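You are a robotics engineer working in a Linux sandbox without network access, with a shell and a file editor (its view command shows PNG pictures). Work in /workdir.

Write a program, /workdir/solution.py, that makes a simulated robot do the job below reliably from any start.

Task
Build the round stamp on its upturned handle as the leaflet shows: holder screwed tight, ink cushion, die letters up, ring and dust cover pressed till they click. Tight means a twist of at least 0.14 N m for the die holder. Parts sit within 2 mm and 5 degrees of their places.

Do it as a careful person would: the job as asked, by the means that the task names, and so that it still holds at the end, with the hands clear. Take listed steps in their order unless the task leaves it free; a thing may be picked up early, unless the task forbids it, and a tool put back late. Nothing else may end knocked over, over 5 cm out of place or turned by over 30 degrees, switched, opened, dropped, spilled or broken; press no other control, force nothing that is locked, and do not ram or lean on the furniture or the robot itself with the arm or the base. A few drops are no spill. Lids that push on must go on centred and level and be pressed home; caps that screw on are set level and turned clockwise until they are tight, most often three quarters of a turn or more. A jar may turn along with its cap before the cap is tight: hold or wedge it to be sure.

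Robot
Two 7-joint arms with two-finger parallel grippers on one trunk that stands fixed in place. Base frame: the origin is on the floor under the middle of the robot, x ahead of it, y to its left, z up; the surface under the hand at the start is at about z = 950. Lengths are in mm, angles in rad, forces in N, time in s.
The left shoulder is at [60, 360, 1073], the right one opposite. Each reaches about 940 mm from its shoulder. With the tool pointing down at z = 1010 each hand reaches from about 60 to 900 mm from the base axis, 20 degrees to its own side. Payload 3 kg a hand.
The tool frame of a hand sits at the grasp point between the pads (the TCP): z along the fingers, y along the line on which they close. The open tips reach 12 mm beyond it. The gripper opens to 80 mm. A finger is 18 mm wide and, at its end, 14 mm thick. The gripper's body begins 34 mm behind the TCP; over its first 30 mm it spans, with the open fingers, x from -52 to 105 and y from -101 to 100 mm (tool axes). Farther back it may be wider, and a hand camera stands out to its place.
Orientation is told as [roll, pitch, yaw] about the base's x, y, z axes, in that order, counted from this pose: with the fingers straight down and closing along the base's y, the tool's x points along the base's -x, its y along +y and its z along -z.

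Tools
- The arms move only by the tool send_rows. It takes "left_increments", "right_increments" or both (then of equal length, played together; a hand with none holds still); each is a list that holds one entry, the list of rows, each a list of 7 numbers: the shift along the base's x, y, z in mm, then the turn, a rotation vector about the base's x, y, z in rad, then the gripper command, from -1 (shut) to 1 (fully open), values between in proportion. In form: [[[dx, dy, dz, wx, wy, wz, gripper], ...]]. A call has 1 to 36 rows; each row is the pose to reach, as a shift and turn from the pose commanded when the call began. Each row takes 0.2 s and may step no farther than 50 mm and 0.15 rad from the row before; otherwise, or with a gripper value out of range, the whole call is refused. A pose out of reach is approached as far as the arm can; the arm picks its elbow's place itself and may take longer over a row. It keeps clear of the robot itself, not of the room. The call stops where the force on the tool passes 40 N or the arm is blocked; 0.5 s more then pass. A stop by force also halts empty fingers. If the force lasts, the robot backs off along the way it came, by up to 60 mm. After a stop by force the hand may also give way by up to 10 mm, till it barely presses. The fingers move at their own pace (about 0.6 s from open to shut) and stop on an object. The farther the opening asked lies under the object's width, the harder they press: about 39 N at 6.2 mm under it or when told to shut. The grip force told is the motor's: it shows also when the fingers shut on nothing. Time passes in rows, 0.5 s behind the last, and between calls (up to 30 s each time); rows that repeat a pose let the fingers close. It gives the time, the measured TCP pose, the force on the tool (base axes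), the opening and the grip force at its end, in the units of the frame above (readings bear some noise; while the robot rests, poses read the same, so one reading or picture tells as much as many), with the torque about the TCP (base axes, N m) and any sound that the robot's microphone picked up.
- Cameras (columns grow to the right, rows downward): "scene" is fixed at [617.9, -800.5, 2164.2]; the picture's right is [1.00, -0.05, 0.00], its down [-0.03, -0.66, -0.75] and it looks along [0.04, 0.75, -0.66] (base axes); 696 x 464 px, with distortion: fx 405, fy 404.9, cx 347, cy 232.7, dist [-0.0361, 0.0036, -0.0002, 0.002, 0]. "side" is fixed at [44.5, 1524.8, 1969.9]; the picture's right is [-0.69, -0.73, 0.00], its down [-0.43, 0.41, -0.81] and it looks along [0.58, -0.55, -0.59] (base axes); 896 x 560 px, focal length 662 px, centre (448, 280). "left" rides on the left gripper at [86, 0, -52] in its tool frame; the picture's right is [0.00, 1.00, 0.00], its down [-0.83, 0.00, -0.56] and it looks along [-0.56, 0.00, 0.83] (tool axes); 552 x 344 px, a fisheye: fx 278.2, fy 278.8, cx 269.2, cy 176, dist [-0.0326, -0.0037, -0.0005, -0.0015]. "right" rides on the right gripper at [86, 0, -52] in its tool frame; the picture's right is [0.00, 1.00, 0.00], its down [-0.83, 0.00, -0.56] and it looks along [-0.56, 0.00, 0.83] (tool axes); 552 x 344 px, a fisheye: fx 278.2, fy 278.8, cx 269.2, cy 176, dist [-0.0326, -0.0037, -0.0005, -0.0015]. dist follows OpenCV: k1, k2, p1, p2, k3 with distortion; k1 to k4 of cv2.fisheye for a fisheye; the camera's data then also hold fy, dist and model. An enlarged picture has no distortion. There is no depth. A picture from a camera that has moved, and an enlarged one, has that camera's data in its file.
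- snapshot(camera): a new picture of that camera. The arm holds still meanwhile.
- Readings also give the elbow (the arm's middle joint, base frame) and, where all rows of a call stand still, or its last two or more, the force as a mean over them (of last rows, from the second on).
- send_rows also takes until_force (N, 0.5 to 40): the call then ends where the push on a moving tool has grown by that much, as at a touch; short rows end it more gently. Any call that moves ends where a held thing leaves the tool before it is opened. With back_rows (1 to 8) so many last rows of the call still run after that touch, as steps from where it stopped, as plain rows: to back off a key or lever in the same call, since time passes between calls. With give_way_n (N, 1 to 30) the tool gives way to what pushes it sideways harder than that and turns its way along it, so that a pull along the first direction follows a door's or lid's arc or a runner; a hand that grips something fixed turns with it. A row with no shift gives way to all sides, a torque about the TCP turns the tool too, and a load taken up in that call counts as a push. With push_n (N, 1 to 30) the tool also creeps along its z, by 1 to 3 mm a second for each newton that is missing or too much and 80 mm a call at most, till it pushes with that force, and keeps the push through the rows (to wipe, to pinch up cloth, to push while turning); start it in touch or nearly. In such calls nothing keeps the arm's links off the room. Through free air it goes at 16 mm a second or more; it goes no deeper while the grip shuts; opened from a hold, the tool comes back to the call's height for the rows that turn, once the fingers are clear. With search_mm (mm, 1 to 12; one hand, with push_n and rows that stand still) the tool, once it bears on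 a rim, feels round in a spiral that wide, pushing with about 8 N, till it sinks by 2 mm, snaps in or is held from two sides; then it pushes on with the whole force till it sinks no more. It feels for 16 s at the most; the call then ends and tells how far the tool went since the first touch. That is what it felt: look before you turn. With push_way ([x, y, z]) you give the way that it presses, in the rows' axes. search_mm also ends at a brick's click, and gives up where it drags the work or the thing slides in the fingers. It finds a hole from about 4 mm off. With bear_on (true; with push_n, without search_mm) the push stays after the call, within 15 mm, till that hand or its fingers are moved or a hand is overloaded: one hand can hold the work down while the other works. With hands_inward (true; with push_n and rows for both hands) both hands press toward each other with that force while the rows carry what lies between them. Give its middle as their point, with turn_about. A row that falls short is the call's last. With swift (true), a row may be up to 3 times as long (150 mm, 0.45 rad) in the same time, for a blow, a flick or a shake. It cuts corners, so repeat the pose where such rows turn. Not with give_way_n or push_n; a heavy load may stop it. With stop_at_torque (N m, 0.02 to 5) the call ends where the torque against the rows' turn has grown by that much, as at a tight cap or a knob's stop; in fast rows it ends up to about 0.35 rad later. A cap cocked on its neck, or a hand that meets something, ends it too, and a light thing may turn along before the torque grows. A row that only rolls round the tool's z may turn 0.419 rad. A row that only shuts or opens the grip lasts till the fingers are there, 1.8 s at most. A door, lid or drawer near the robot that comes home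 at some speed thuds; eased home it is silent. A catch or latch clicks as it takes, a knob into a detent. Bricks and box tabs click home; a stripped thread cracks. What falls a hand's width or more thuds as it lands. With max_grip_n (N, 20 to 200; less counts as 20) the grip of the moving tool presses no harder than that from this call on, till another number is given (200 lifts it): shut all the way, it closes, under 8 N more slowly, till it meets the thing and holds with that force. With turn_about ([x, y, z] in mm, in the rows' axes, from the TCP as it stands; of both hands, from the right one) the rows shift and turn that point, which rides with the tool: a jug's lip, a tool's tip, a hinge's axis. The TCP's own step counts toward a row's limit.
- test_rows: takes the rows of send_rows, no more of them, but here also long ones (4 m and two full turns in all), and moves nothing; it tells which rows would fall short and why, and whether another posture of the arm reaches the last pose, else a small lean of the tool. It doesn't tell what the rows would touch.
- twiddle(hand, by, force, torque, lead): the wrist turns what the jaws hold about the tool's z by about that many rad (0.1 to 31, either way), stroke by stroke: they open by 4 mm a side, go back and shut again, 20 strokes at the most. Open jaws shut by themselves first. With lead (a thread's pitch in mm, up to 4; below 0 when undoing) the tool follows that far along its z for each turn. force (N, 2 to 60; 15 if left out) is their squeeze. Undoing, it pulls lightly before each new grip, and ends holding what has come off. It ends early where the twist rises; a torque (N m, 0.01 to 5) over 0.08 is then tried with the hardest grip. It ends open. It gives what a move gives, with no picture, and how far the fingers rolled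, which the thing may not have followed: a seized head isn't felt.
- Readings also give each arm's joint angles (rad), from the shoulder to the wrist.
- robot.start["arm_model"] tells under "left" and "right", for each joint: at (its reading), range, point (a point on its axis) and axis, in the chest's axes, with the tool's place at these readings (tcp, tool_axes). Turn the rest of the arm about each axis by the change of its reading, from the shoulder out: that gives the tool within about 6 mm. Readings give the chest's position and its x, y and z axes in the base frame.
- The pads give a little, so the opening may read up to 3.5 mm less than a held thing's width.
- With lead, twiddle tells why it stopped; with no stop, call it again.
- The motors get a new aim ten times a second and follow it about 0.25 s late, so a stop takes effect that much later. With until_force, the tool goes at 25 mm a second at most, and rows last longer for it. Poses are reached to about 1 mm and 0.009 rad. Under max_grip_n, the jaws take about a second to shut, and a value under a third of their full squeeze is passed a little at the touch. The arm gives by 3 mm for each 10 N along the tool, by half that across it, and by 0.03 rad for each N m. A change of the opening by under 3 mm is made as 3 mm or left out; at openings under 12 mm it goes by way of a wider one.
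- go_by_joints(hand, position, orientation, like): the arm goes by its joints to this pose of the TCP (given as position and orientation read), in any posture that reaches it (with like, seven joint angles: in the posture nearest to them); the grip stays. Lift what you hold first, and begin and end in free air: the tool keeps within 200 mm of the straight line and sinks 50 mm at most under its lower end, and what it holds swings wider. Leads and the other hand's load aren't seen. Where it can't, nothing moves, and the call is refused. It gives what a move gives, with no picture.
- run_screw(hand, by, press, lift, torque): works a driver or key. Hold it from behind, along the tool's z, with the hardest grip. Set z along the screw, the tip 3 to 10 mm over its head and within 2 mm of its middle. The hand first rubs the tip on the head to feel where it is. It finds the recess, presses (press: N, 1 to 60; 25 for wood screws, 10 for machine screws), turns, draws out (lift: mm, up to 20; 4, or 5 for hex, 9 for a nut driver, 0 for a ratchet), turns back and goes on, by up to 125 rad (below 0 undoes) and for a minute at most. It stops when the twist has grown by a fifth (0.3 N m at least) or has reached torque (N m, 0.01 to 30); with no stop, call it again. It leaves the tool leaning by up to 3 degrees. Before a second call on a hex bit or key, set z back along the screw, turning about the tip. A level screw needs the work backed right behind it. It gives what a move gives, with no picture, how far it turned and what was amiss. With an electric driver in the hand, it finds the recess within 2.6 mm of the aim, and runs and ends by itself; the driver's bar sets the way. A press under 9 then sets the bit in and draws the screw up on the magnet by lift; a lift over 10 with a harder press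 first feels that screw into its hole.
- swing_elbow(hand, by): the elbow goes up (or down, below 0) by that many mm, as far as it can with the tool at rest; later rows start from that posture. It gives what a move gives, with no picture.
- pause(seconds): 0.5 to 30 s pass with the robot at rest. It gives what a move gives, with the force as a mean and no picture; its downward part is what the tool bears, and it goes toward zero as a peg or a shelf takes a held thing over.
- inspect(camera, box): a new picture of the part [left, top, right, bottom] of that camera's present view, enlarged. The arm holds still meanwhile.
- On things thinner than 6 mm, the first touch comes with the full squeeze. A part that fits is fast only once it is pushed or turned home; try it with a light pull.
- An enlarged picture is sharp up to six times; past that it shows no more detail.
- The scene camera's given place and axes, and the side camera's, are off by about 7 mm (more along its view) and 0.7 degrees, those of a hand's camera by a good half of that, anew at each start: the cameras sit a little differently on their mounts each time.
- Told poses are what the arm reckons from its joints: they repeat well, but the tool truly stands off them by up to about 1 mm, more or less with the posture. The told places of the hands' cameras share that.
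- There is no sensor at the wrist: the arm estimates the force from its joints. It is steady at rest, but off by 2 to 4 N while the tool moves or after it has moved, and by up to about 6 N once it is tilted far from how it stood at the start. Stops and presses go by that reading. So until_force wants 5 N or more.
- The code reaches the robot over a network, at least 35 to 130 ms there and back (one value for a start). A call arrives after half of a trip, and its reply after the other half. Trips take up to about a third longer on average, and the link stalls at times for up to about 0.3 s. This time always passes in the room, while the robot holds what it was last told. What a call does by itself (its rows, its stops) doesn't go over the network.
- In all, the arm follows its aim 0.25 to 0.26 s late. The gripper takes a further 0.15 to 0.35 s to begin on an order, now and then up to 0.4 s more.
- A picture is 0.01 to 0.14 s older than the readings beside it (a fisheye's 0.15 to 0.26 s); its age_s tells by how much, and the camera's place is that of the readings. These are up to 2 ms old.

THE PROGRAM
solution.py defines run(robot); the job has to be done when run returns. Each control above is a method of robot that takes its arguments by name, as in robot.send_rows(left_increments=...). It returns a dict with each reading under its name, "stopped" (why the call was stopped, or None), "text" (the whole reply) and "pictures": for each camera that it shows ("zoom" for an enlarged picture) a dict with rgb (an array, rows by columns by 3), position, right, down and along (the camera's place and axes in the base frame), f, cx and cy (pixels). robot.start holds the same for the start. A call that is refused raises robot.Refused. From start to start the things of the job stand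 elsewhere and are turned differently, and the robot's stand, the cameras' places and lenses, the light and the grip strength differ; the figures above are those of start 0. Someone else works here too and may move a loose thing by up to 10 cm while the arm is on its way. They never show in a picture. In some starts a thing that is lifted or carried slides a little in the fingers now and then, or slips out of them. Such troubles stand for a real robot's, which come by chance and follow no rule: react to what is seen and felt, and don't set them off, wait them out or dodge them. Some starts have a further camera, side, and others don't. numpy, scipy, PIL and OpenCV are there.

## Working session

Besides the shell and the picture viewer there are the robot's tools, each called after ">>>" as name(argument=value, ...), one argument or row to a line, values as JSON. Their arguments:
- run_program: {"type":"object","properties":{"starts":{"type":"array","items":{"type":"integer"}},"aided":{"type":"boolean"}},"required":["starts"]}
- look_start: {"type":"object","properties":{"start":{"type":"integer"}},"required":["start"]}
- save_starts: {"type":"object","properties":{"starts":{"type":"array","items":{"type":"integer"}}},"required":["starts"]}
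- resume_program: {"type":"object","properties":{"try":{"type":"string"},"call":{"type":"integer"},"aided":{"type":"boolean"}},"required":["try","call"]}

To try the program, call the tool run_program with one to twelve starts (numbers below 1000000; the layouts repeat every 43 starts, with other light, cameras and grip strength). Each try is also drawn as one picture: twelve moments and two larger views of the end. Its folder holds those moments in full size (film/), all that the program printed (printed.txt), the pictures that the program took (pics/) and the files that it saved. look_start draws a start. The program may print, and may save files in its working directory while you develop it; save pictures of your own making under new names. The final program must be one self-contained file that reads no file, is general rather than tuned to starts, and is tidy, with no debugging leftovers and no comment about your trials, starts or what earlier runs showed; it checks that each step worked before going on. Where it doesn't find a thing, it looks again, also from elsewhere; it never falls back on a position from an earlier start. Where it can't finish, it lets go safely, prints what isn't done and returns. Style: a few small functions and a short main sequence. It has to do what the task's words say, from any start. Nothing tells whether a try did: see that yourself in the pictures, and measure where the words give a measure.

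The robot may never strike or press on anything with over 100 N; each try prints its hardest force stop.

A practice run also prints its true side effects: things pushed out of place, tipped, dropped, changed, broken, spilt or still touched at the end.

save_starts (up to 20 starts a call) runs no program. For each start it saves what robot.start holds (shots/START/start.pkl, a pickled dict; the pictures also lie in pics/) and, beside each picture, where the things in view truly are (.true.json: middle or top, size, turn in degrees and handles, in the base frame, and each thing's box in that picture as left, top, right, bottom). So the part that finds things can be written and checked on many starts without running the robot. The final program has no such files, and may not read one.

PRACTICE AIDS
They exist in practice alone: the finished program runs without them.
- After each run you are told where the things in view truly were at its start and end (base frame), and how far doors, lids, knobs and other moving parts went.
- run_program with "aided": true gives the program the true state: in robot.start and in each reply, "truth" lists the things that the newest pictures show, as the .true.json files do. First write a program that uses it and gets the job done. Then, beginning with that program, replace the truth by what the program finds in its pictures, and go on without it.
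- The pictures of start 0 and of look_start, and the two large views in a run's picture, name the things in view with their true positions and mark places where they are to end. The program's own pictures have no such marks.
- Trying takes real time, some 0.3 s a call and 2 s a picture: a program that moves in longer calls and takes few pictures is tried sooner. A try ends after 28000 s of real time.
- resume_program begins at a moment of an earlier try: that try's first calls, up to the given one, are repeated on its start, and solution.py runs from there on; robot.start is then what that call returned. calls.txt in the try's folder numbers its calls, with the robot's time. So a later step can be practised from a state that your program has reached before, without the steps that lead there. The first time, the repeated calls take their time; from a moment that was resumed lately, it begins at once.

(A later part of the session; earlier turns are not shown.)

View /workdir/pics/b361547.png

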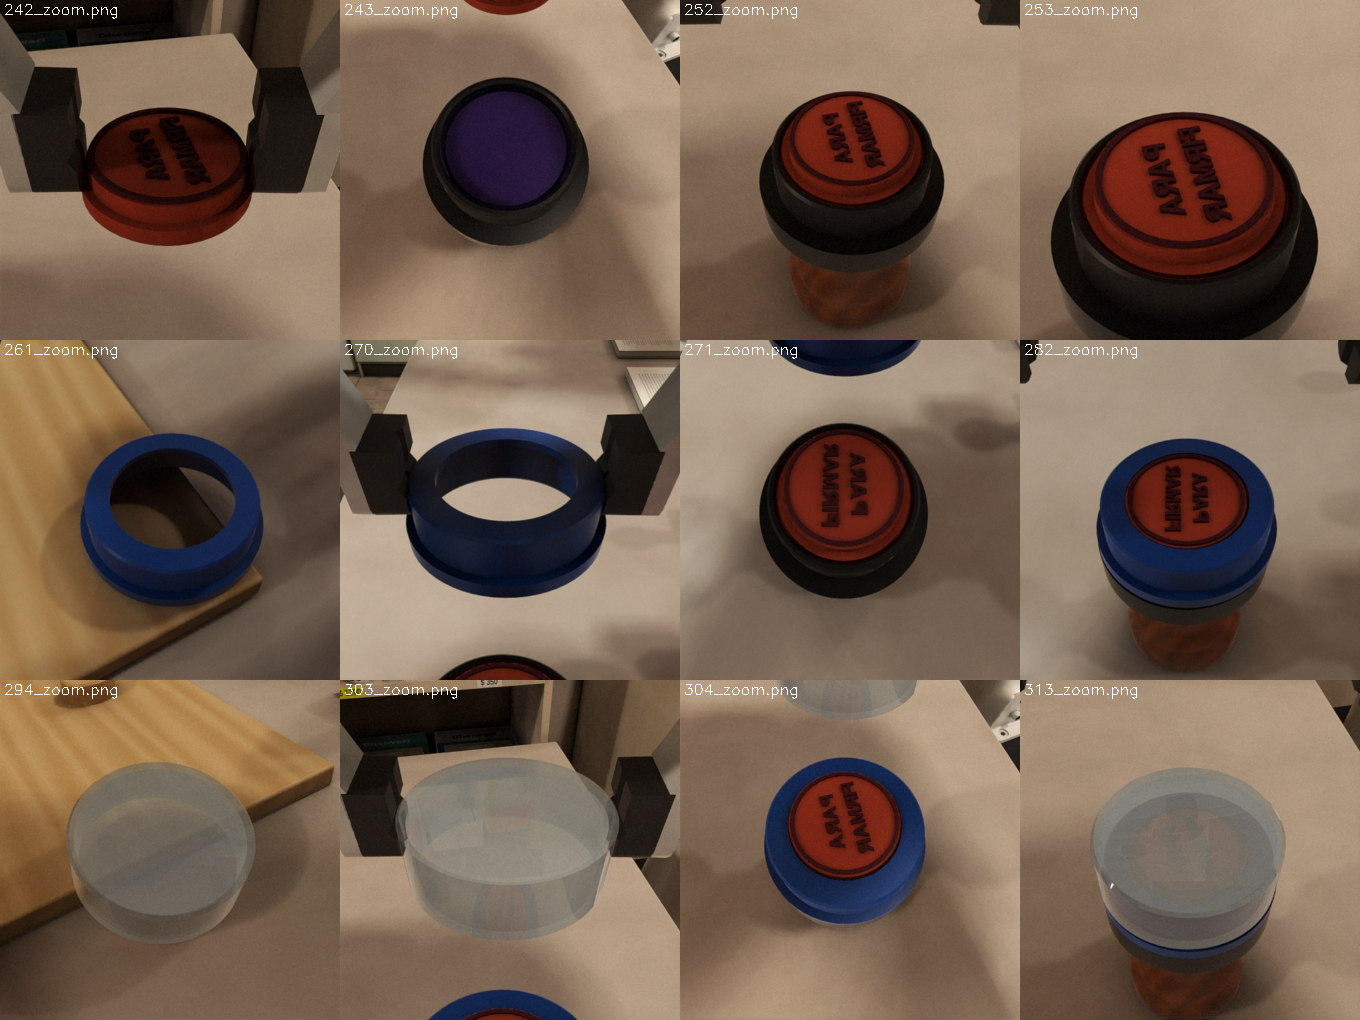

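```bash
cd /workdir && sed -n 1000,1125p solution.py
```

```text
    hand.move(hand.holding(bench.stamp + above))
    return False


def set_on(bench, part):
    """Sets a part on the stamp. The holder gets a first turn, so that its thread takes."""
    hand = bench.take(part)
    for attempt in range(4):
        if part.clear and attempt == 2:  # its two ends look alike, so it may be upside down
            hand.held *= Pose(UP * part.height, turn(Y * np.pi))
            hand = bench.hand_over(hand)
        if lower_on(bench, hand):
            break
    else:
        raise Stuck(f'the {part.name} does not go on the stamp')
    foot = (hand.pose * hand.held).at
    if part is HOLDER:
        hand.push(15, [hand.holding(foot, hand.middle_yaw(foot) - max(by, 0)) for by in np.arange(-5, 13) * 0.13])
    bench.note_stamp(np.r_[foot[:2], bench.stamp[2]])
    hand.release()
    hand.draw_back(30)


def wring(hand):
    """Turns on under the firmest push that the arm keeps up, which holds the handle on the counter meanwhile."""
    firm = 0
    for _ in range(11):
        deeper = np.clip(0.3 * (35.5 - hand.read('ft_force')[2]), -1, 1.5)
        if hand.send([pose + -UP * deeper for pose in hand.rolled(-0.39, 0.1)]):
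            return firm == 2
        firm += hand.read('ft_force')[2] > 34
        if firm == 3:
            return True
    return False


def tighten(bench):
    """Screws the holder down stroke by stroke, pushing so that the handle stays. Tells whether it is home and tight."""
    hand, pose = bench.visit(HOLDER)
    at, yaw = pose(UP * (FLANGE + TIP)), hand.middle_yaw(pose.at) + SWEEP
    hand.opening = HOLDER.width + 16
    hand.move(Pose.of_tool(at + UP * 22, yaw))
    turned, sunk, tight = 0, 0, False
    while not tight and turned < 2.5 * THREAD:
        hand.play(hand.rolled(yaw - hand.attitude(hand.pose)[1]))
        hand.move_exactly(Pose.of_tool(at + UP * 4, yaw))
        hand.set_opening(HOLDER.width + 3)
        hand.feel(hand.pose + -UP * 10)
        if abs(hand.pose.at[2] - at[2]) > 3:
            raise Stuck('the fingers do not come to rest on the flange of the die holder')
        hand.shut_on(HOLDER, HOLDER.width)
        hand.push(30, [hand.pose] * 6)
        if turned > 1.1 * THREAD and sunk < 0.5:
            tight = wring(hand)
        else:
            hand.push(30, hand.rolled(-2 * SWEEP))
        turned, sunk = turned + 2 * SWEEP, at[2] - hand.pose.at[2]
        at = hand.pose.at
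        bench.note_stamp(np.r_[at[:2], bench.stamp[2]])
        hand.release()
        hand.move(hand.pose + UP * 4)
    hand.draw_back(30)
    return tight and bench.visit(HOLDER)[1].at[2] < bench.stamp[2] + HOLDER.seat + 1.6


def press(bench, part):
    """Presses a part down with the finger tips, a soft one lightly, a hard one till it clicks. Tells if it is home."""
    hand, _ = bench.visit(HOLDER if part.soft else part)
    top = bench.stamp + UP * (part.seat + part.height)
    if part is DIE and not hand.view(hand.picture(top, 30)).shows_letters(top):
        return False
    hand.opening, at = 0 if part.soft else 38, top + UP * TIP
    for yaw in hand.middle_yaw(at) + np.array([0, np.pi / 2]):
        hand.move(Pose.of_tool(at + UP * 22, yaw))
        hand.feel(Pose.of_tool(at - UP * 4, yaw))
        if not part.soft:
            hand.push(30, [hand.pose] * 10)
            hand.unload()
        proud = hand.pose.at[2] - at[2]
        hand.draw_back(30)
        if -2.5 < proud < 1.5 and (part.soft or any(hand.clicked for hand in bench.hands)):
            return True
    return False


def build_in(bench, part):
    """A part that has slipped from the fingers may have fallen into its place already."""
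    if part is HANDLE:
        return stand_handle(bench)
    with suppress(Stuck):
        if part in bench.handled and part.soft and press(bench, part):
            return
    if part not in bench.handled or part.soft or not bench.sits_on_stamp(part):
        set_on(bench, part)
    if not (tighten(bench) if part is HOLDER else press(bench, part)):
        raise Stuck(f'the {part.name} is not home')


def accomplish(bench, part):
    """Builds a part in. After any trouble it backs off, looks over the whole counter and tries again."""
    for hand in bench.hands:
        hand.clicked = False
    for attempt in range(7):
        try:
            if attempt:
                bench.back_off()
            if attempt or not bench.room:
                bench.survey(part)
            build_in(bench, part)
            bench.built.append(part)
            bench.note_stamp(bench.stamp)
            return True
        except Stuck as trouble:
            print(f'{trouble}; looking again')
    return False


def run(robot):
    bench = Bench(robot)
    if not all(accomplish(bench, part) for part in PARTS):
        print('Not built in:', ', '.join(part.name for part in PARTS if part not in bench.built))
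        with suppress(Stuck):
            bench.back_off()
    for hand in bench.hands:
        with suppress(Stuck):
            bench.park(hand)
```

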